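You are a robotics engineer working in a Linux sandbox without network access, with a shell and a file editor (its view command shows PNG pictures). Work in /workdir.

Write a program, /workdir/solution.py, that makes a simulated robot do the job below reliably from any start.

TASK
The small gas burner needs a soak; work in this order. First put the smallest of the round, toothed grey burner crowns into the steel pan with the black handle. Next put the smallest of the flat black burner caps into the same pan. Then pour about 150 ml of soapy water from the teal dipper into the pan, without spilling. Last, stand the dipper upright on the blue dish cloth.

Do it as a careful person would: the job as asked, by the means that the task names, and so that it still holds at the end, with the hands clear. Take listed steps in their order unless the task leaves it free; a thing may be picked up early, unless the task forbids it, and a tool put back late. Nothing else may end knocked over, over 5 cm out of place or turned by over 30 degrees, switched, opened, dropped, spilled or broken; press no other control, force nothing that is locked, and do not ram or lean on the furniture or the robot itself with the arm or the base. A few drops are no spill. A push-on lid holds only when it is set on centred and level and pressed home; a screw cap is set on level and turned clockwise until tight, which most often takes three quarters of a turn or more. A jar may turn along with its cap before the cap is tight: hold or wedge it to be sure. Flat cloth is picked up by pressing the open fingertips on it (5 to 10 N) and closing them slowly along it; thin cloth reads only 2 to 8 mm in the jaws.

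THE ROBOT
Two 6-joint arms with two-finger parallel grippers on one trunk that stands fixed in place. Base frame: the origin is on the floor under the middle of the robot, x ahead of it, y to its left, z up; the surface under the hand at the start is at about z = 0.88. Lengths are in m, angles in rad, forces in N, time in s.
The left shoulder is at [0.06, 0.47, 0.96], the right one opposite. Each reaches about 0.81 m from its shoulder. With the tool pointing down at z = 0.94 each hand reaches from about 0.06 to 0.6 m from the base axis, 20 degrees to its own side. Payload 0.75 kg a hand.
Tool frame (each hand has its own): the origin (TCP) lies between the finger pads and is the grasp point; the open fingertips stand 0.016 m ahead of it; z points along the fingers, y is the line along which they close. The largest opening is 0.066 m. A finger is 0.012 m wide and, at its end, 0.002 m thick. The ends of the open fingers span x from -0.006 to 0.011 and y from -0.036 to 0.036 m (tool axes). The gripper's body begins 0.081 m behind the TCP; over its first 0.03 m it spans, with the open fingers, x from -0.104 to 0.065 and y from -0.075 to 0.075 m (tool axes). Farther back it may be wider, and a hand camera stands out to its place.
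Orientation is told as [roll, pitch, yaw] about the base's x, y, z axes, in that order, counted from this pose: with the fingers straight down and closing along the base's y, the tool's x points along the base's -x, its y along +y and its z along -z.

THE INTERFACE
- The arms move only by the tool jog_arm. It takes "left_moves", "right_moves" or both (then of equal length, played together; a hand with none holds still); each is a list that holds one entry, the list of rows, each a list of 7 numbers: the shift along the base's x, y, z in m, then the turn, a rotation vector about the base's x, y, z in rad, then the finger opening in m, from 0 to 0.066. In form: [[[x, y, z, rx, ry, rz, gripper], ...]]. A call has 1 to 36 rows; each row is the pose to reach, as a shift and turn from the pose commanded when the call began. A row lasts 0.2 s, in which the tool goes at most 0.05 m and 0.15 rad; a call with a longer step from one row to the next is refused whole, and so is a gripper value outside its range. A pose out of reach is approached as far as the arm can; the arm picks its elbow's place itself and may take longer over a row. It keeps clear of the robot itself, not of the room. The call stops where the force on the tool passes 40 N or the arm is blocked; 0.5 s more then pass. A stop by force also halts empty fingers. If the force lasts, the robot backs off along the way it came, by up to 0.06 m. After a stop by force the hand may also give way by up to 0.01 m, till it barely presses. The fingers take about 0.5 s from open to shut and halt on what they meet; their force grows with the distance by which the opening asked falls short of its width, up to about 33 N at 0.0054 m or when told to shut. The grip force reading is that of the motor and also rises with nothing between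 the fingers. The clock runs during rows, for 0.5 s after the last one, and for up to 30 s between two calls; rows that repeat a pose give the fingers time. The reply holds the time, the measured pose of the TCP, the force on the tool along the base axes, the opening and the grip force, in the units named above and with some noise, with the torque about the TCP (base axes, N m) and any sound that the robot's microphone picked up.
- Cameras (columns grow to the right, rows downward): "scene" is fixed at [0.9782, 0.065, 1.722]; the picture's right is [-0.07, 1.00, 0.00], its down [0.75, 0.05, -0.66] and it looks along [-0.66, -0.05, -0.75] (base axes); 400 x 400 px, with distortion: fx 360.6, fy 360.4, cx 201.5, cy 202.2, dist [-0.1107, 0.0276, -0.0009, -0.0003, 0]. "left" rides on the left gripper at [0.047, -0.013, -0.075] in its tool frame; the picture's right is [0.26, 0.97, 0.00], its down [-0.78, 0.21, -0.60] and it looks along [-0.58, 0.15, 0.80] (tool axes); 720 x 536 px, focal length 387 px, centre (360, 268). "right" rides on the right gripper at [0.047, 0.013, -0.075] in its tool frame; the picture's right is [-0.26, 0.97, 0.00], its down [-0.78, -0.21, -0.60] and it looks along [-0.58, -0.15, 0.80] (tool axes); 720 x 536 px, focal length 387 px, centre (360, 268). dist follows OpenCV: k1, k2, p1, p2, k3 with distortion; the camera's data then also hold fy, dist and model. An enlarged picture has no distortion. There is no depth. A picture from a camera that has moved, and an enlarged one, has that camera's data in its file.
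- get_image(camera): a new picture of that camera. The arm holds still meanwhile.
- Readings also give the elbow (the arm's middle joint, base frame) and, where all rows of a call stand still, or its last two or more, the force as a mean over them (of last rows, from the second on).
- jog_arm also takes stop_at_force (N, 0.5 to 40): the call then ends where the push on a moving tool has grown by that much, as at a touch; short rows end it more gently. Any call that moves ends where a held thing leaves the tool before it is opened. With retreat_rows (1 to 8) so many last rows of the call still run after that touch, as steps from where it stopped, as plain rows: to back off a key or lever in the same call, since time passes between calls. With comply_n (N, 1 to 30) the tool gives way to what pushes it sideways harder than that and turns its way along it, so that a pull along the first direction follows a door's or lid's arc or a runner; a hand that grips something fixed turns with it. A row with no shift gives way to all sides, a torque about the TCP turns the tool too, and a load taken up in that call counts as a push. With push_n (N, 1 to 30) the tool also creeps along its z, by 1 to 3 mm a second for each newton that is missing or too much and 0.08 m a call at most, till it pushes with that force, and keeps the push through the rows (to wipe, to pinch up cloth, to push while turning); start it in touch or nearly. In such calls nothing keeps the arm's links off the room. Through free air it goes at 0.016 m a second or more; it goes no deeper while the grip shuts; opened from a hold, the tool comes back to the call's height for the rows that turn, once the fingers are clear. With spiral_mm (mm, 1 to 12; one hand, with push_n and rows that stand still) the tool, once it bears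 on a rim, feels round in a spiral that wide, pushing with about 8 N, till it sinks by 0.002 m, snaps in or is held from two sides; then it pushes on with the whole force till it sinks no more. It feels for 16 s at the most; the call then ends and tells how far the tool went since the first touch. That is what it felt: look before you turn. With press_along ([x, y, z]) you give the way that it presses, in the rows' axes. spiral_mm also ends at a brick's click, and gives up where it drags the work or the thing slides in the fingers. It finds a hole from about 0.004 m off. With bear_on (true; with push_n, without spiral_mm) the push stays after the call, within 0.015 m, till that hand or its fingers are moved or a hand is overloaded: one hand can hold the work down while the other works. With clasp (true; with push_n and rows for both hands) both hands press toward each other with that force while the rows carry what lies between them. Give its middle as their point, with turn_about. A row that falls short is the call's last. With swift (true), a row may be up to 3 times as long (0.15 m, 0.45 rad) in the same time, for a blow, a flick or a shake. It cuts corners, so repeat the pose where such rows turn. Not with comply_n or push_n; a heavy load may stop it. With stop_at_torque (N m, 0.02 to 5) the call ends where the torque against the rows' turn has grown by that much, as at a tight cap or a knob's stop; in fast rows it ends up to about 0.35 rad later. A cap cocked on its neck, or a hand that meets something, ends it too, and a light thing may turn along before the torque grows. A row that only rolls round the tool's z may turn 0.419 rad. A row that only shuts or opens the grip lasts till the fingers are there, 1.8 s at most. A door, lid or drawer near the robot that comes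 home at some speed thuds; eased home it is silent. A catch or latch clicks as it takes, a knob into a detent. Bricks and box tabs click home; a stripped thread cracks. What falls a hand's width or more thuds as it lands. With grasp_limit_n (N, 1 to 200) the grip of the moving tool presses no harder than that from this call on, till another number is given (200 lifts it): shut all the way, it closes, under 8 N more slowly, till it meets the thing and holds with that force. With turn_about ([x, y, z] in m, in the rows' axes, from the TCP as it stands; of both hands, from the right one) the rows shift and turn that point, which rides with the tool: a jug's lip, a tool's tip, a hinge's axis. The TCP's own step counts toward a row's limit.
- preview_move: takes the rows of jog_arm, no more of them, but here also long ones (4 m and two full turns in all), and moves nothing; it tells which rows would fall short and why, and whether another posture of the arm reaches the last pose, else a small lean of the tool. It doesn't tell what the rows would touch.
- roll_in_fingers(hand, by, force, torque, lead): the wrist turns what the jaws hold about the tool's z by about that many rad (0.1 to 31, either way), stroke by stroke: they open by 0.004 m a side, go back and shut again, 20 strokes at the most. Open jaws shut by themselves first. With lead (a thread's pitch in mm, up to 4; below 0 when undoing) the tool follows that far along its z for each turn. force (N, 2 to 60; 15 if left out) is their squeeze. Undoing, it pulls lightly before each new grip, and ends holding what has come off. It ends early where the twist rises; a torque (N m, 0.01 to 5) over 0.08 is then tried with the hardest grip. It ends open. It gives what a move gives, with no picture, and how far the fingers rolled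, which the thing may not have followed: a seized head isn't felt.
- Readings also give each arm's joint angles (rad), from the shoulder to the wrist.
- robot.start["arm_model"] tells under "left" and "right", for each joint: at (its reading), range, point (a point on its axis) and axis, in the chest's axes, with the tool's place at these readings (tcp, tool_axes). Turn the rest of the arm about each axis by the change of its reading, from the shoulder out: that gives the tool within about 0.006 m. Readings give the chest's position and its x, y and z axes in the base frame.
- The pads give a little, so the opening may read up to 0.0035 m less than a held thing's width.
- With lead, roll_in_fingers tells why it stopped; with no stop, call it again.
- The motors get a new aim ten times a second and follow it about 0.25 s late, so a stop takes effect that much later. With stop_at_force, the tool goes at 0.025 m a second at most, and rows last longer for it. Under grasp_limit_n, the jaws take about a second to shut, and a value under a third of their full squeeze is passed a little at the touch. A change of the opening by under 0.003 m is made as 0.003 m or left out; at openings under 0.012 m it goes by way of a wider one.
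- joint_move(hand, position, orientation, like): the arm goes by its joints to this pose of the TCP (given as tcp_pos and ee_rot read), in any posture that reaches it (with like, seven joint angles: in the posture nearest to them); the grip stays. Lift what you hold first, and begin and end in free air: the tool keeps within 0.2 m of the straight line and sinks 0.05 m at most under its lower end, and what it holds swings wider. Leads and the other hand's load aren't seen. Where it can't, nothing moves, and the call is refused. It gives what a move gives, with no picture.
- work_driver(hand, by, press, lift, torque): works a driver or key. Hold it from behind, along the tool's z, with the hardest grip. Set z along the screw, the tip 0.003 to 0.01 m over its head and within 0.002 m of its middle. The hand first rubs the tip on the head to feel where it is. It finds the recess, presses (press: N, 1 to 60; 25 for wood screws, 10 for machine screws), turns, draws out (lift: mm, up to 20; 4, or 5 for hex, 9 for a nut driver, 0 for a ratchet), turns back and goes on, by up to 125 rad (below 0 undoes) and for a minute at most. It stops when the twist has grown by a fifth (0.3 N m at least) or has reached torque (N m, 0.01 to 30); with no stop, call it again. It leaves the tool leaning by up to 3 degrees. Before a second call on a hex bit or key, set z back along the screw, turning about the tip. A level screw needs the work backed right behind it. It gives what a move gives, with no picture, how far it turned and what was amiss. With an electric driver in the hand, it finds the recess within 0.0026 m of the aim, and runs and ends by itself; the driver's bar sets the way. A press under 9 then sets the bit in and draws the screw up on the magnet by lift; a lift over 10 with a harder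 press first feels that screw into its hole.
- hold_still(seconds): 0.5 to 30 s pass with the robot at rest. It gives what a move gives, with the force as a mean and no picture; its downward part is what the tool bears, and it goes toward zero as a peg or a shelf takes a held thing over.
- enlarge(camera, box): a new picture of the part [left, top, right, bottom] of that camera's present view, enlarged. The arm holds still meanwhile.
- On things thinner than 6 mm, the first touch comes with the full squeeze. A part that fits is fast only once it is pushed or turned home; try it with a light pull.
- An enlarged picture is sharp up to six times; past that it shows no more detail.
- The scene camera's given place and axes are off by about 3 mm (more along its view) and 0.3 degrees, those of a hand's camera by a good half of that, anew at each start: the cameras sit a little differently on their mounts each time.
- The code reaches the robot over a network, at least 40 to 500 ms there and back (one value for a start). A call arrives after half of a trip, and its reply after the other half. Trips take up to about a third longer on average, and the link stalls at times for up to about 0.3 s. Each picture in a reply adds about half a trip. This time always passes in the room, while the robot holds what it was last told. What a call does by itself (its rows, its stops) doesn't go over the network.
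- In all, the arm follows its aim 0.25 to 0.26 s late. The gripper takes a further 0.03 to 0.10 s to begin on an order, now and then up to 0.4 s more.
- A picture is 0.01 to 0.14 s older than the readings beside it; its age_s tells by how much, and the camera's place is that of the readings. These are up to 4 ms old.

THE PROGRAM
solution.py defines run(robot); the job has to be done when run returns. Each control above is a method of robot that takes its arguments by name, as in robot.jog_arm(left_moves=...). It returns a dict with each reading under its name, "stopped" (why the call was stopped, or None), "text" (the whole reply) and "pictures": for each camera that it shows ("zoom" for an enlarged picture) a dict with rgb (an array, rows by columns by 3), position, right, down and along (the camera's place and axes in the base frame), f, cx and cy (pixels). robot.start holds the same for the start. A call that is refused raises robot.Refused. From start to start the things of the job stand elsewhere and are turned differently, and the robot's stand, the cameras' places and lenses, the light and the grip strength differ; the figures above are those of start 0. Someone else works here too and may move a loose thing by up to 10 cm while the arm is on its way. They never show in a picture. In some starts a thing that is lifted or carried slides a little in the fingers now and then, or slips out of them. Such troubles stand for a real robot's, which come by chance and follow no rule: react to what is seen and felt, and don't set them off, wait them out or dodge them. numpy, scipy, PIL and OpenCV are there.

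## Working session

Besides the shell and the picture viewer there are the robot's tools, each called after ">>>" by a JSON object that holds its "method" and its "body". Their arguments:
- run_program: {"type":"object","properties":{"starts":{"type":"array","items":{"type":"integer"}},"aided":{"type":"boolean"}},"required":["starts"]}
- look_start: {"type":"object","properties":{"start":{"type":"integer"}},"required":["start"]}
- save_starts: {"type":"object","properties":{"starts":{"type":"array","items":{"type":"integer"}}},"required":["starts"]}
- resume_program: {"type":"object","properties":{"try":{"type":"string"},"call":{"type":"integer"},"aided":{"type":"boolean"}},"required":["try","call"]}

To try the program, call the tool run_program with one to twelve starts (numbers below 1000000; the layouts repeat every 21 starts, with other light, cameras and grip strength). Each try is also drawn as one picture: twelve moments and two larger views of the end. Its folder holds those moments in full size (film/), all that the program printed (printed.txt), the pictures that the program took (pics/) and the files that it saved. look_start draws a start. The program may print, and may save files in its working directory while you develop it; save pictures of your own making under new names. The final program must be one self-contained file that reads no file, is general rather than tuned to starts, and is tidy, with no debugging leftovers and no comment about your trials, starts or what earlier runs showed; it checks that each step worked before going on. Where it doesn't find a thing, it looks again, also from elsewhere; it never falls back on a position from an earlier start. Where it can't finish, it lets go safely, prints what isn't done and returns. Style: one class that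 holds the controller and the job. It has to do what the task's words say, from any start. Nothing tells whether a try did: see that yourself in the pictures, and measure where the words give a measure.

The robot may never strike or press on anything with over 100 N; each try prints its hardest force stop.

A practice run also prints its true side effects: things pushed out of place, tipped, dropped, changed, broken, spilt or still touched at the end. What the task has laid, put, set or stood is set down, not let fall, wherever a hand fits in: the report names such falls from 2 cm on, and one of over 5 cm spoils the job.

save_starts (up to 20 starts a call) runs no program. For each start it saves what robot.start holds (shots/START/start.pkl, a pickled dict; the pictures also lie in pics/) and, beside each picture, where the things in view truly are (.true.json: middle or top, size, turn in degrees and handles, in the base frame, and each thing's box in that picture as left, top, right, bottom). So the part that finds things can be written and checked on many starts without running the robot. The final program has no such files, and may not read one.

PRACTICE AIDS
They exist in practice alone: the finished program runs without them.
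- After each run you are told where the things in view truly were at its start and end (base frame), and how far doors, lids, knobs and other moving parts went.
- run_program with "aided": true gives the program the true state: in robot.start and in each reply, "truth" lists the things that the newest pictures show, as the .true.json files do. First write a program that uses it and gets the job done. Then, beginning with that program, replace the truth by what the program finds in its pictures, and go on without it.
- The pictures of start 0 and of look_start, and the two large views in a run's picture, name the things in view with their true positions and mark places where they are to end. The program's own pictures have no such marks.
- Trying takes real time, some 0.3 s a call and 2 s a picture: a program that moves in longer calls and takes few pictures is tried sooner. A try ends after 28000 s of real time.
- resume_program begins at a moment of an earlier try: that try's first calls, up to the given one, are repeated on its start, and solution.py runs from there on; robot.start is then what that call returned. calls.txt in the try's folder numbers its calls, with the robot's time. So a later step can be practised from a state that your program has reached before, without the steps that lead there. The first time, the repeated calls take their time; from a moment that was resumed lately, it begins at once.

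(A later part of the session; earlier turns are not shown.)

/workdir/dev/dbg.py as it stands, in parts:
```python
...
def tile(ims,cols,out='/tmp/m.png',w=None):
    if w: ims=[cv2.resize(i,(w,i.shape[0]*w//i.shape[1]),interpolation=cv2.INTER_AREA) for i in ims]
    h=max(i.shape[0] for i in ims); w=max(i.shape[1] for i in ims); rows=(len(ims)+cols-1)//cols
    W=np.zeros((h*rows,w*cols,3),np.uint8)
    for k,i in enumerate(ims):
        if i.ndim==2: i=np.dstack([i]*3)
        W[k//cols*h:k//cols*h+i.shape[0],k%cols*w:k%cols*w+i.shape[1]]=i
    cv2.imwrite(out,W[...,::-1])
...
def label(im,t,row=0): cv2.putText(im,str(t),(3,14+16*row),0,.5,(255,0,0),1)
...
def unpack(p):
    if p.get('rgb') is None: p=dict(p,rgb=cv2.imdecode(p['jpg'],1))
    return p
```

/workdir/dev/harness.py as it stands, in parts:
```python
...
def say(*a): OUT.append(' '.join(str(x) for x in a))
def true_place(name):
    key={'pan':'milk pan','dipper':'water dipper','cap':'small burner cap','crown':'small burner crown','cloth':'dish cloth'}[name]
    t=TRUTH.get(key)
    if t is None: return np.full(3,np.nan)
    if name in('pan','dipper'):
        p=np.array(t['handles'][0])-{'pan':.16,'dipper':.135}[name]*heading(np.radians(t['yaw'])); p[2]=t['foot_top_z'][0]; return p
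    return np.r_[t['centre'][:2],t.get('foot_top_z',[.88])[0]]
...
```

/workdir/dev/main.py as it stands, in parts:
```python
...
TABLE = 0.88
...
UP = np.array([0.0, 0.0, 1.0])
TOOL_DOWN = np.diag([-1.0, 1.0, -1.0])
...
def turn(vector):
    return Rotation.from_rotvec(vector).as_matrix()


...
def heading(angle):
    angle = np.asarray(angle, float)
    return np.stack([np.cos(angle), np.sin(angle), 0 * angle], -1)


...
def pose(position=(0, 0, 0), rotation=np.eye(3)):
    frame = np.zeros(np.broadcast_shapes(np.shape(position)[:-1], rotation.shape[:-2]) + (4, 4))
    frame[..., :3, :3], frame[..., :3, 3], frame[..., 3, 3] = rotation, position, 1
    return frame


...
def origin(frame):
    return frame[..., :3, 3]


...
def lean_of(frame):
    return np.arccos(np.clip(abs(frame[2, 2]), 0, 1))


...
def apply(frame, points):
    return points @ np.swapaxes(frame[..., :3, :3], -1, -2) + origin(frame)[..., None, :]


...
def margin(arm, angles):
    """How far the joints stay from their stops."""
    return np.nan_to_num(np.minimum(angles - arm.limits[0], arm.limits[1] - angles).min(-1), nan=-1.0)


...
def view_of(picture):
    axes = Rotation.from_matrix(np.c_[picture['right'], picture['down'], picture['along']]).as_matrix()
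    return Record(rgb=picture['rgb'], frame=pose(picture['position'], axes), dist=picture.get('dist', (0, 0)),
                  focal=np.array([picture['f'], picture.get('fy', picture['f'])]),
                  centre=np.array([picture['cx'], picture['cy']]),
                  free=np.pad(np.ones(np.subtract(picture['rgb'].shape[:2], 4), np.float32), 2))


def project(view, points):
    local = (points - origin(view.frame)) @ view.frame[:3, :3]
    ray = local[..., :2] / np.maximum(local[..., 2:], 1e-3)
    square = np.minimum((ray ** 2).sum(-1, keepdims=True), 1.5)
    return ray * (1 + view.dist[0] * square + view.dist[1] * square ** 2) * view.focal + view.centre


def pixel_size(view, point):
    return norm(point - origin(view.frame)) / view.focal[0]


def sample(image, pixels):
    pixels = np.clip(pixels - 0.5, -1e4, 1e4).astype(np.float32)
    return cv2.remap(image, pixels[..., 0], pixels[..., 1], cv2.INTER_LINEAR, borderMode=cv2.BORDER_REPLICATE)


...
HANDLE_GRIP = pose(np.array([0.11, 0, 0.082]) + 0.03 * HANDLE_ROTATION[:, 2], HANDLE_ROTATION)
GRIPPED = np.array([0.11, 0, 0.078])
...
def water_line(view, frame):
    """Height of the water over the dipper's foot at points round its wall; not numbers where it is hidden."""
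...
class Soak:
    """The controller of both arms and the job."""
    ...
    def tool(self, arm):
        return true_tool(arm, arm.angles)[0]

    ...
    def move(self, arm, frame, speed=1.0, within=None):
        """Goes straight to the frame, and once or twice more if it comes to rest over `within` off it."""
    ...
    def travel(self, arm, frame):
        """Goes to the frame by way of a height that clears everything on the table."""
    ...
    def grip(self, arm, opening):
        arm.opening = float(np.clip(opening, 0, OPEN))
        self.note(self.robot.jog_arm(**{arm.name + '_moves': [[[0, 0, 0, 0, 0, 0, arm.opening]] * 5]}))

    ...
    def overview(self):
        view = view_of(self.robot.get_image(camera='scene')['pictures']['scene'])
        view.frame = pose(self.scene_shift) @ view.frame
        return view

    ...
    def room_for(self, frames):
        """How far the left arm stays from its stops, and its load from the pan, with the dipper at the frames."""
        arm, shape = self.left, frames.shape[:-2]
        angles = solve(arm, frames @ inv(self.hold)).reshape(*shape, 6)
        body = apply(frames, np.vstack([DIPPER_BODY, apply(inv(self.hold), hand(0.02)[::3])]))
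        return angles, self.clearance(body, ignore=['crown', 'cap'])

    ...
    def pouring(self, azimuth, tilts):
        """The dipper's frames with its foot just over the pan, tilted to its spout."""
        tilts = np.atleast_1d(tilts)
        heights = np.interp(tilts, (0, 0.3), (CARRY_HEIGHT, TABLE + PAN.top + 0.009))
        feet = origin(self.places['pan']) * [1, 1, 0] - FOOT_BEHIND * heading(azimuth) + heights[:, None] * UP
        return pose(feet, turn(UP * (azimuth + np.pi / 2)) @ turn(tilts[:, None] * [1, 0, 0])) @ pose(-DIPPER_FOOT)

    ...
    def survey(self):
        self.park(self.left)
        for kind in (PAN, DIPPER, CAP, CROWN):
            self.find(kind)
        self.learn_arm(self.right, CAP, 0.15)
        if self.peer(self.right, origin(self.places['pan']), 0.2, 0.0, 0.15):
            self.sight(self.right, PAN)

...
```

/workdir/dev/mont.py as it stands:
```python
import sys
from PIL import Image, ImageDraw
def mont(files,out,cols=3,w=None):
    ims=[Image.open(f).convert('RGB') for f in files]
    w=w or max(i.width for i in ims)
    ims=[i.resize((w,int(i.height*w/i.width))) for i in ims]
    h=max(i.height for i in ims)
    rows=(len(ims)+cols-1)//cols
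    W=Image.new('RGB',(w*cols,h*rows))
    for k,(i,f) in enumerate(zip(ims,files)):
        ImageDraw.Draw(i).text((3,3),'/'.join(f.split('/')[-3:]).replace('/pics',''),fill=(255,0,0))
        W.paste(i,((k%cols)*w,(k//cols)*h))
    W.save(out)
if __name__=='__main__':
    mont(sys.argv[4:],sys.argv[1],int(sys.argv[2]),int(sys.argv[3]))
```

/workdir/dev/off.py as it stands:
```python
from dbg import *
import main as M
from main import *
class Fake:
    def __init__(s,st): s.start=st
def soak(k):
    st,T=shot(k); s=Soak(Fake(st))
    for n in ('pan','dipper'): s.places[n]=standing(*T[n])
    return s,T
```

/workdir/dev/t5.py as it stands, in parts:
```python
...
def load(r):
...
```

View /tmp/m.png

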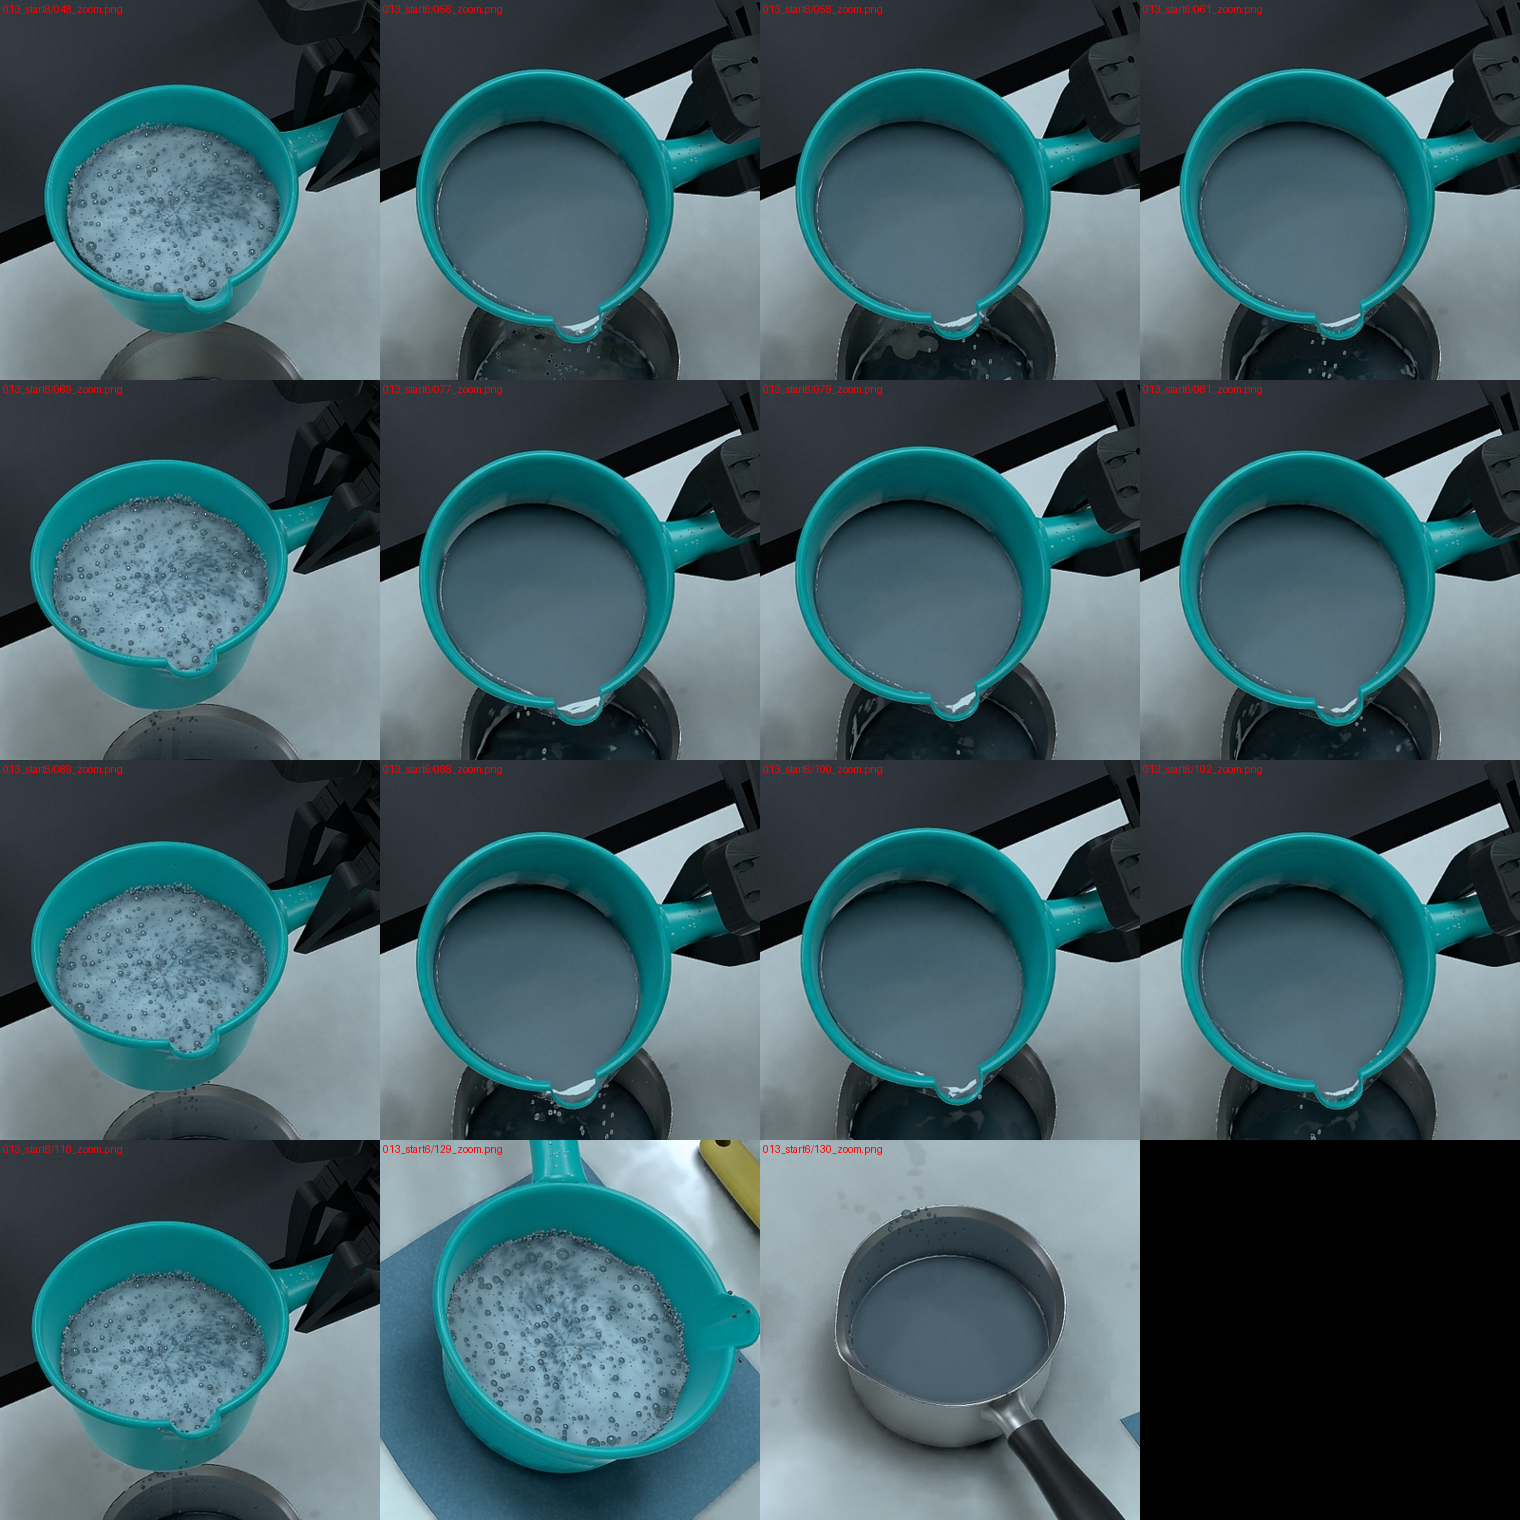

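```bash
cd /workdir && cat > dev/t9.py <<'EOF'
from off import *
import sys
ims=[]
for r in sys.argv[1:]:
    L=pickle.load(open(f'/workdir/runs/{r}/log.pkl','rb')); F=pickle.load(open(f'/workdir/runs/{r}/fits.pkl','rb'))
    for i,k,vf,f0,f,sh in F:
        p=L[i][2]['pictures'].get('zoom')
        if k!='dipper' or p is None or lean_of(f)>.14: continue
        v=view_of(unpack(p)); v.frame=vf
        if pixel_size(v,origin(f))>.0007: continue
        ang=np.radians(np.arange(-90,270,.5)); H=np.arange(.088,.03,-.0005)
        wall=apply(f,heading(ang)[None]*(0.0545+.19*H)[:,None,None]+UP*H[:,None,None])
        im=sample(v.rgb,project(v,wall)).copy()
        line=water_line(v,f); a=np.radians(np.arange(-60,241,2.))
        t=origin(v.frame)-origin(f); 
        for aa,hh in zip(a,line):
            if np.isfinite(hh): cv2.circle(im,(int((np.degrees(aa)+90)*2),int((.088-hh)/.0005)),1,(255,0,0),-1)
        label(im,f'{r} {i} {np.nanpercentile(line,[15,50])*1000} sh {sh:.2f}'); ims.append(im)
print(len(ims)); tile(ims[:26],2)
EOF
cd dev; python3 t9.py 013_start6 012_start26
```

```text
25
```

View /tmp/m.png

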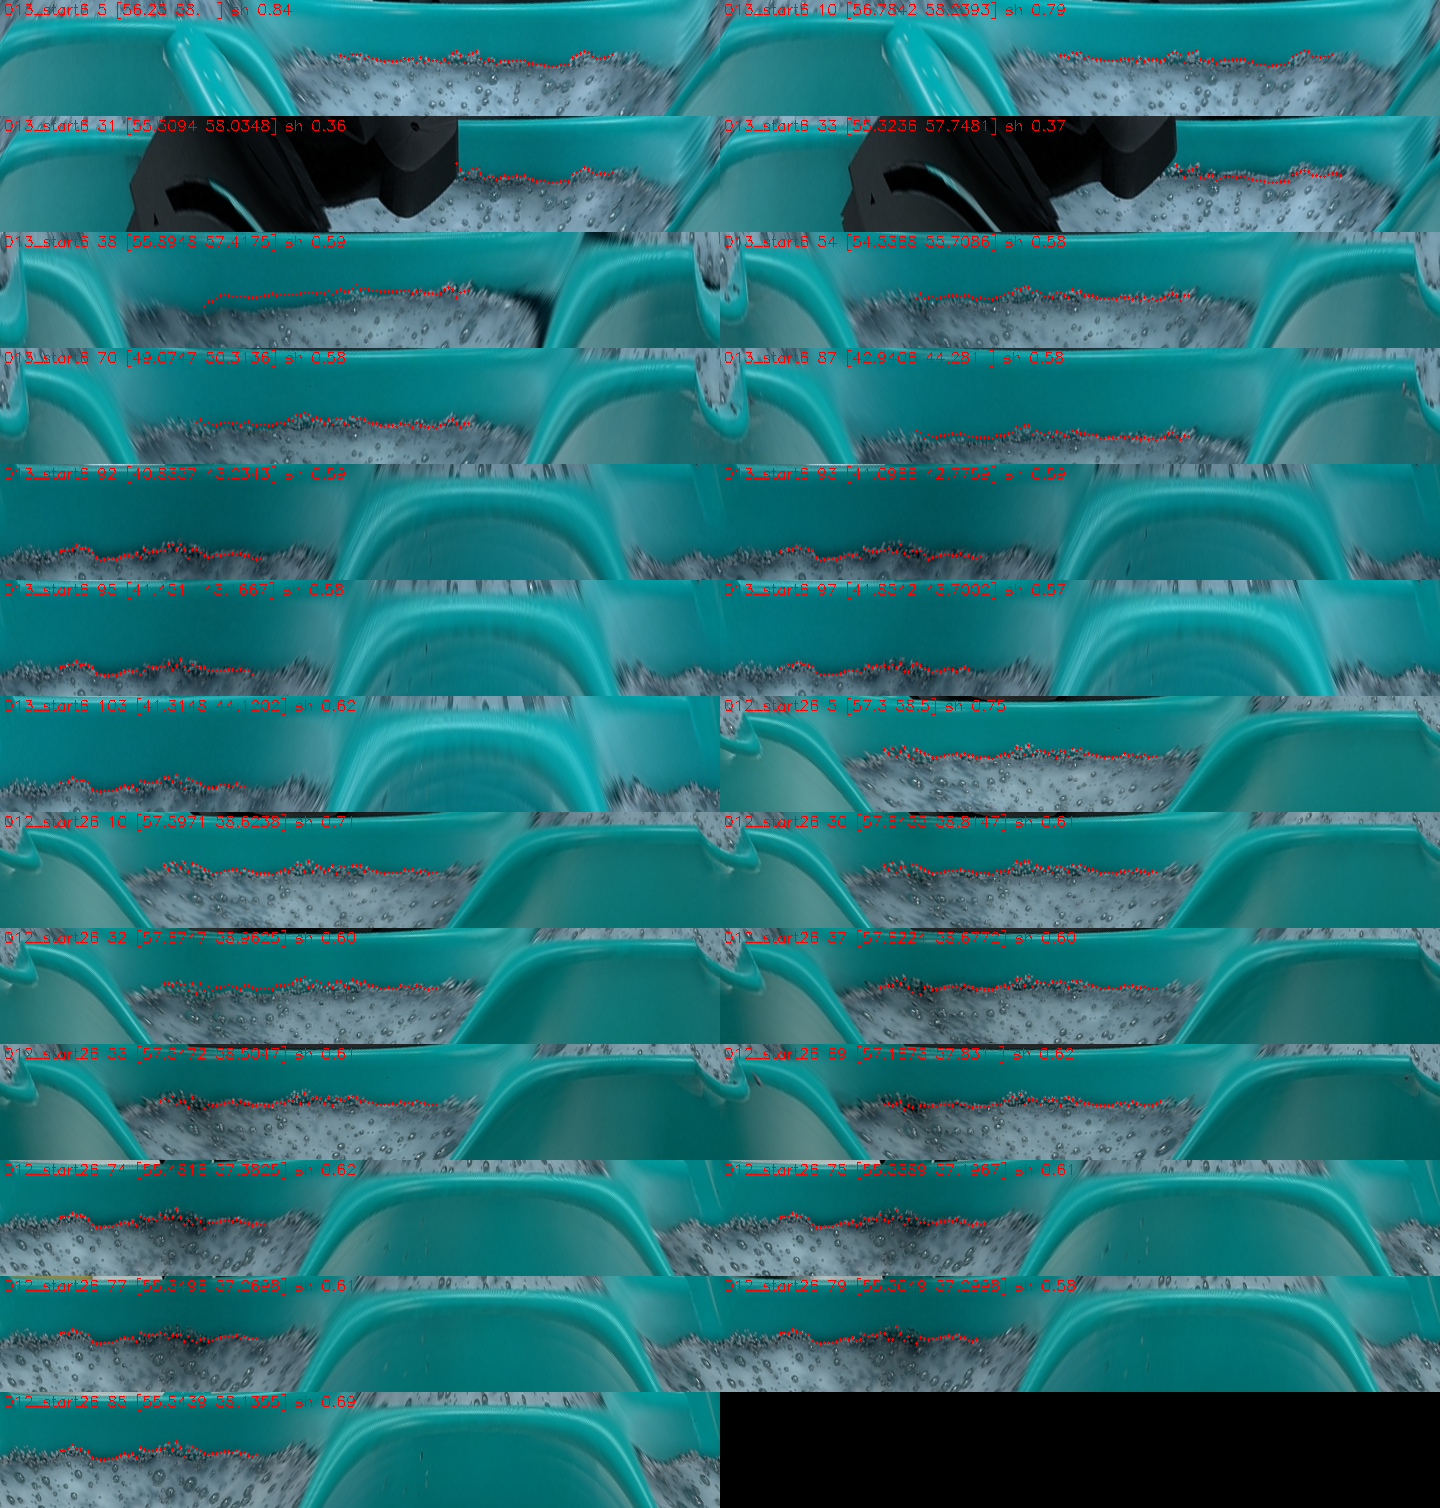

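```bash
cd /workdir/dev && cat > t10.py <<'EOF'
from off import *
np.set_printoptions(precision=2,suppress=True,linewidth=220)
M.FOOT_BEHIND=.024
for k in (12,20,1,0,6):
    s,T=soak(k); a=s.left; s.hold=inv(HANDLE_GRIP)@pose(GRIPPED, turn([0, -0.04, 0])) @ pose(-GRIPPED)
    print(k,T['pan'])
    for az in range(-40,61,20):
        q,r=s.room_for(s.pouring(np.radians(az),np.array([0,.15,.3,.45,.6])))
        print('  ',az,'q3',q[:,2],'q5',q[:,4],'m',margin(a,q),'room',r*1000)
# phantom force: joint torques about the wrist centre
for r in ('013_start12','013_start6','013_start20','012_start0','012_start26'):
    L=pickle.load(open(f'/workdir/runs/{r}/log.pkl','rb'))
    st=L[0][2]; st=dict(st,pictures={k:unpack(p) for k,p in st['pictures'].items()}); s=Soak(Fake(st)); rows=[]
    for n,kk,o in L:
        if n=='jog_arm' and o['left_finger_gap']<.03 and not o['stopped']:
            q=np.delete(o['left_joint angles'],2); rows.append((q[2],norm(o['left_force'])))
    rows=np.array(rows); print(r,[(round(b,1),round(rows[(rows[:,0]>b)&(rows[:,0]<=b+.2),1].max())) for b in np.arange(.5,2.2,.2).tolist() if ((rows[:,0]>b)&(rows[:,0]<=b+.2)).any()])
EOF
python3 t10.py
```

```text
12 (array([ 0.42, -0.09,  0.88]), np.float64(-2.6354471705114375))
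   -40 q3 [nan nan nan nan nan] q5 [nan nan nan nan nan] m [-1. -1. -1. -1. -1.] room [43. 26.  9.  9.  9.]
   -20 q3 [0.98 0.75 0.2   nan  nan] q5 [1.44 1.63 1.94  nan  nan] m [ 0.62  0.39 -0.16 -1.   -1.  ] room [43. 26.  9.  9.  9.]
   0 q3 [1.22 1.13 1.02 0.82 0.56] q5 [1.15 1.28 1.4  1.56 1.74] m [0.79 0.7  0.6  0.46 0.2 ] room [36.15 26.    9.    9.    9.  ]
   20 q3 [1.23 1.23 1.23 1.17 1.12] q5 [1.04 1.05 1.09 1.18 1.27] m [0.79 0.77 0.73 0.69 0.63] room [32.14 26.    9.    9.    9.  ]
   40 q3 [1.01 1.13 1.23 1.27 1.32] q5 [1.14 1.03 0.93 0.9  0.9 ] m [0.65 0.7  0.73 0.75 0.76] room [32.41 26.    9.    9.    9.  ]
   60 q3 [ nan 0.74 1.01 1.17 1.31] q5 [ nan 1.24 1.   0.83 0.69] m [-1.    0.38  0.6   0.69  0.75] room [37.06 26.    9.    9.    9.  ]
20 (array([ 0.41, -0.08,  0.88]), np.float64(0.05235987755982989))
   -40 q3 [0.45  nan  nan  nan  nan] q5 [1.85  nan  nan  nan  nan] m [ 0.09 -1.   -1.   -1.   -1.  ] room [42.75 26.    9.    9.    9.  ]
   -20 q3 [1.09 0.89 0.62  nan  nan] q5 [1.4  1.58 1.77  nan  nan] m [ 0.7   0.53  0.26 -1.   -1.  ] room [43. 26.  9.  9.  9.]
   0 q3 [1.3  1.21 1.12 0.95 0.76] q5 [1.13 1.24 1.36 1.52 1.67] m [0.84 0.76 0.66 0.55 0.4 ] room [43. 26.  9.  9.  9.]
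   20 q3 [1.3  1.31 1.31 1.26 1.21] q5 [1.01 1.03 1.06 1.14 1.23] m [0.84 0.82 0.78 0.74 0.69] room [43. 26.  9.  9.  9.]
   40 q3 [1.09 1.2  1.3  1.35 1.39] q5 [1.12 1.   0.9  0.87 0.87] m [0.7  0.75 0.78 0.8  0.81] room [43. 26.  9.  9.  9.]
   60 q3 [0.47 0.85 1.1  1.25 1.38] q5 [1.49 1.21 0.97 0.81 0.66] m [0.11 0.49 0.65 0.73 0.8 ] room [43. 26.  9.  9.  9.]
1 (array([ 0.44, -0.06,  0.88]), np.float64(0.0))
   -40 q3 [nan nan nan nan nan] q5 [nan nan nan nan nan] m [-1. -1. -1. -1. -1.] room [43. 26.  9.  9.  9.]
   -20 q3 [1.02 0.79 0.39  nan  nan] q5 [1.46 1.65 1.9   nan  nan] m [ 0.65  0.43  0.03 -1.   -1.  ] room [43. 26.  9.  9.  9.]
   0 q3 [1.28 1.17 1.06 0.86 0.61] q5 [1.16 1.29 1.42 1.59 1.77] m [0.82 0.73 0.63 0.5  0.25] room [43. 26.  9.  9.  9.]
   20 q3 [1.31 1.3  1.29 1.22 1.15] q5 [1.02 1.05 1.1  1.2  1.31] m [0.85 0.81 0.77 0.71 0.65] room [43. 26.  9.  9.  9.]
   40 q3 [1.14 1.23 1.31 1.34 1.37] q5 [1.09 0.99 0.91 0.91 0.93] m [0.73 0.77 0.78 0.79 0.79] room [43. 26.  9.  9.  9.]
   60 q3 [0.65 0.93 1.14 1.27 1.39] q5 [1.39 1.15 0.94 0.8  0.68] m [0.29 0.57 0.68 0.75 0.81] room [43. 26.  9.  9.  9.]
0 (array([0.42, 0.  , 0.88]), np.float64(-2.9845130209103035))
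   -40 q3 [0.94 0.65  nan  nan  nan] q5 [1.73 1.94  nan  nan  nan] m [ 0.38  0.16 -1.   -1.   -1.  ] room [30.63 26.    9.    9.    9.  ]
   -20 q3 [1.36 1.21 1.04 0.76  nan] q5 [1.39 1.55 1.7  1.92  nan] m [ 0.72  0.56  0.41  0.19 -1.  ] room [36.15 26.    9.    9.    9.  ]
   0 q3 [1.57 1.49 1.4  1.26 1.11] q5 [1.11 1.23 1.36 1.51 1.66] m [1.   0.87 0.75 0.6  0.45] room [32.14 26.    9.    9.    9.  ]
   20 q3 [1.61 1.6  1.59 1.53 1.47] q5 [0.94 0.99 1.05 1.16 1.27] m [1.06 1.03 0.97 0.92 0.84] room [32.41 26.    9.    9.    9.  ]
   40 q3 [1.49 1.55 1.62 1.64 1.66] q5 [0.98 0.89 0.83 0.85 0.9 ] m [0.97 0.99 1.   1.   0.99] room [37.06 26.    9.    9.    9.  ]
   60 q3 [1.19 1.35 1.5  1.6  1.69] q5 [1.19 1.01 0.82 0.7  0.61] m [0.76 0.84 0.91 0.97 1.01] room [43. 26.  9.  9.  9.]
6 (array([0.44, 0.04, 0.88]), np.float64(0.0))
   -40 q3 [0.93 0.65  nan  nan  nan] q5 [1.78 1.99  nan  nan  nan] m [ 0.33  0.12 -1.   -1.   -1.  ] room [43. 26.  9.  9.  9.]
   -20 q3 [1.37 1.22 1.04 0.76  nan] q5 [1.44 1.6  1.75 1.97  nan] m [ 0.67  0.51  0.36  0.14 -1.  ] room [43. 26.  9.  9.  9.]
   0 q3 [1.61 1.51 1.42 1.27 1.12] q5 [1.15 1.28 1.41 1.57 1.73] m [0.96 0.83 0.7  0.54 0.38] room [43. 26.  9.  9.  9.]
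   20 q3 [1.68 1.66 1.63 1.56 1.49] q5 [0.95 1.02 1.09 1.22 1.34] m [1.12 1.07 1.01 0.89 0.77] room [43. 26.  9.  9.  9.]
   40 q3 [1.6  1.65 1.69 1.7  1.7 ] q5 [0.94 0.88 0.85 0.9  0.97] m [1.05 1.06 1.05 1.05 1.02] room [43. 26.  9.  9.  9.]
   60 q3 [1.35 1.48 1.61 1.69 1.76] q5 [1.11 0.95 0.78 0.69 0.64] m [0.87 0.94 0.99 1.04 1.07] room [43. 26.  9.  9.  9.]
013_start12 [(0.5, 38), (0.9, 30), (1.1, 32), (1.5, 21), (1.9, 18), (2.1, 7)]
013_start6 [(1.1, 24), (1.3, 23), (1.5, 20), (1.7, 17)]
013_start20 [(0.5, 18)]
012_start0 [(1.3, 7), (1.5, 22), (1.9, 17), (2.1, 5)]
012_start26 [(0.9, 33), (1.1, 28), (1.3, 25), (1.7, 19), (2.1, 16)]
```

```bash
cd /workdir; grep -h 'fit pan' runs/01[0-3]_*/trace.txt | awk '{print $NF}' | sort | uniq -c | tr '\n' ';'; echo; grep -E 'fit pan' runs/013_start20/trace.txt; cd runs; ls 013_start20/pics/*zoom.png | tail -3;  python3 ../dev/mont.py /tmp/m.png 3 400 $(ls 013_start20/pics/*zoom.png | tail -3)
```

```text
      1 0.08;      1 0.09;      1 0.13;      1 0.16;      1 0.18;      1 0.32;      2 0.34;      1 0.38;      1 0.47;      1 0.61;      2 0.64;      1 0.65;      1 0.66;      2 0.67;      1 0.72;      2 0.74;      2 0.76;      1 0.78;      5 0.79;      4 0.81;      4 0.83;      1 0.84;      2 0.85;      3 0.87;      2 0.89;
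  . fit pan pic 8 <[ 0.4064 -0.0897  0.88  ] y4 l0.0> share 0.81
  . fit pan pic 39 <[ 0.4084 -0.1024  0.88  ] y11 l0.0> share 0.08
  . fit pan pic 39 <[ 0.4147 -0.0646  0.88  ] y-4 l0.0> share 0.09
  . fit pan pic 39 <[ 0.4384 -0.1103  0.88  ] y13 l0.0> share 0.18
  . fit pan pic 41 <[ 0.6918 -0.1684  0.88  ] y144 l0.0> share 0.47
013_start20/pics/049_zoom.png
013_start20/pics/050_zoom.png
013_start20/pics/052_zoom.png
```

View /tmp/m.png

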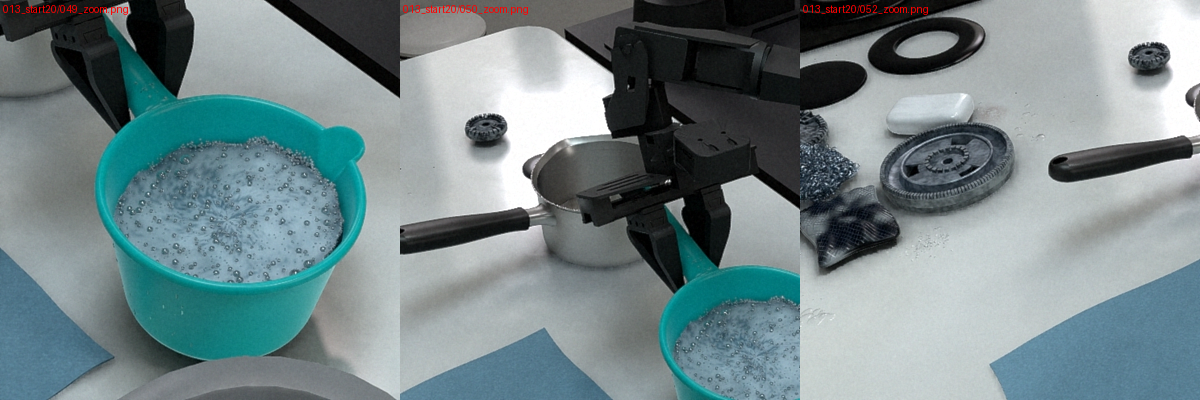

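```bash
cd /workdir && cat > dev/exp2.py <<'EOF'

def experiment(s):
    s.survey(); a=s.right
    def pan():
        s.overview(); return true_place('pan')
    bias=origin(s.places['pan'])-true_place('pan'); bias[2]=0
    out=np.arctan2(*(origin(s.places['pan'])-a.points[1])[1::-1])
    for gap,tips,lean in ((.06,.008,0),(.06,.008,.3),(.053,.014,.27)):
        R=turn(UP*(out+np.pi/2))@turn([0,lean,0])@TOOL_DOWN
        def at(p,dz=0): return pose(p*[1,1,0]+UP*(TABLE+tips+dz)-R[:,2]*.016+R[:,2]*[1,1,0]*.066/np.cos(lean),R)
        P=pan()+bias; s.grip(a,gap)
        s.travel(a,at(P,.09)); s.move(a,at(P,.08),.4,.0015); s.move(a,at(P),.3,.0015)
        say('PAN in',gap,tips,lean,((pan()+bias-P)*1000).round(1),'tip offset',((origin(at(P)@pose(UP*.016))-P)*1000).round(1))
        for d in (0,np.pi,np.pi/2,-np.pi/2):
            e=heading(out+np.pi/2+d)
            s.move(a,at(P+e*.022),.2,.002)
            got=origin(s.tool(a))-origin(at(P)); Q=pan()+bias
            say('PAN dir',round(np.degrees(d)),'free',round(1000*(got-(Q-P))@e,1),'side',round(1000*(got-(Q-P))@np.cross(UP,e),1),'moved',round(1000*(Q-P)@e,1))
            P=Q; s.move(a,at(P),.3,.002)
        s.move(a,at(P,.09),.3)
EOF
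cat dev/main.py dev/harness.py dev/exp2.py > solution.py
```

```text
(no output)
```

>>> {"method": "run_program", "body": {"starts": [1], "aided": true}}

```text
start 1: the program ran to its end; ended at 45 s after 21 calls; force stops 0; side effects: none; picture: runs/014_start1/film.png
truly, at the start (base frame, m): small burner crown middle [0.343, -0.26, 0.89], turned -119.0 degrees; milk pan middle [0.515, -0.063, 0.929], turned 0.0 degrees; small burner cap middle [0.465, -0.196, 0.882], turned 151.0 degrees; water dipper middle [0.33, 0.219, 0.925], turned -104.0 degrees; dish cloth middle [0.628, 0.113, 0.881], its own corners [[0.521, 0.21, 0.881], [0.529, 0.013, 0.881], [0.728, 0.02, 0.881], [0.72, 0.217, 0.881]], 100% lying open
truly, at the end (base frame, m): small burner crown middle [0.343, -0.26, 0.89], turned -119.0 degrees; milk pan middle [0.515, -0.063, 0.929], turned 0.0 degrees; small burner cap middle [0.465, -0.196, 0.882], turned 151.0 degrees; water dipper middle [0.33, 0.219, 0.925], turned -104.0 degrees; dish cloth middle [0.628, 0.113, 0.881], its own corners [[0.521, 0.21, 0.881], [0.529, 0.013, 0.881], [0.728, 0.02, 0.881], [0.72, 0.217, 0.881]], 100% lying open; wok burner crown middle [0.672, -0.253, 0.891], turned -90.0 degrees; soap bar middle [0.659, -0.357, 0.893], turned -36.0 degrees; scouring sponge middle [0.774, -0.224, 0.89]; top drawer middle [0.467, 0.375, 0.756], slid to 0.0 (shut 0.0, open 0.475)
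truly, parts that move: top drawer slides from 0 (shut) to 475 (open) mm: 0 at the start, 0 to 0 on the way, 0 at the end
b, 12) for a, b in zip(stops, stops[1:])]))
           ~~~~~~~~~~~^^^^^^^^^^^^^^^^^^^^^^^^^^^^^^^^^^^^^^^^^^^^^^^^^^^^^^^^^^^^^^^^^^^^^^^^^^^
  File "solution.py", line 430, in follow
    raise RuntimeError(f'the {arm.name} arm does not reach there')
RuntimeError: the right arm does not reach there
```

```bash
cd /workdir && grep -E 'PAN|>>|Error' runs/014_start1/trace.txt | cut -c1-200
```

```text
    raise RuntimeError(f'the {arm.name} arm does not reach there')
RuntimeError: the right arm does not reach there
```

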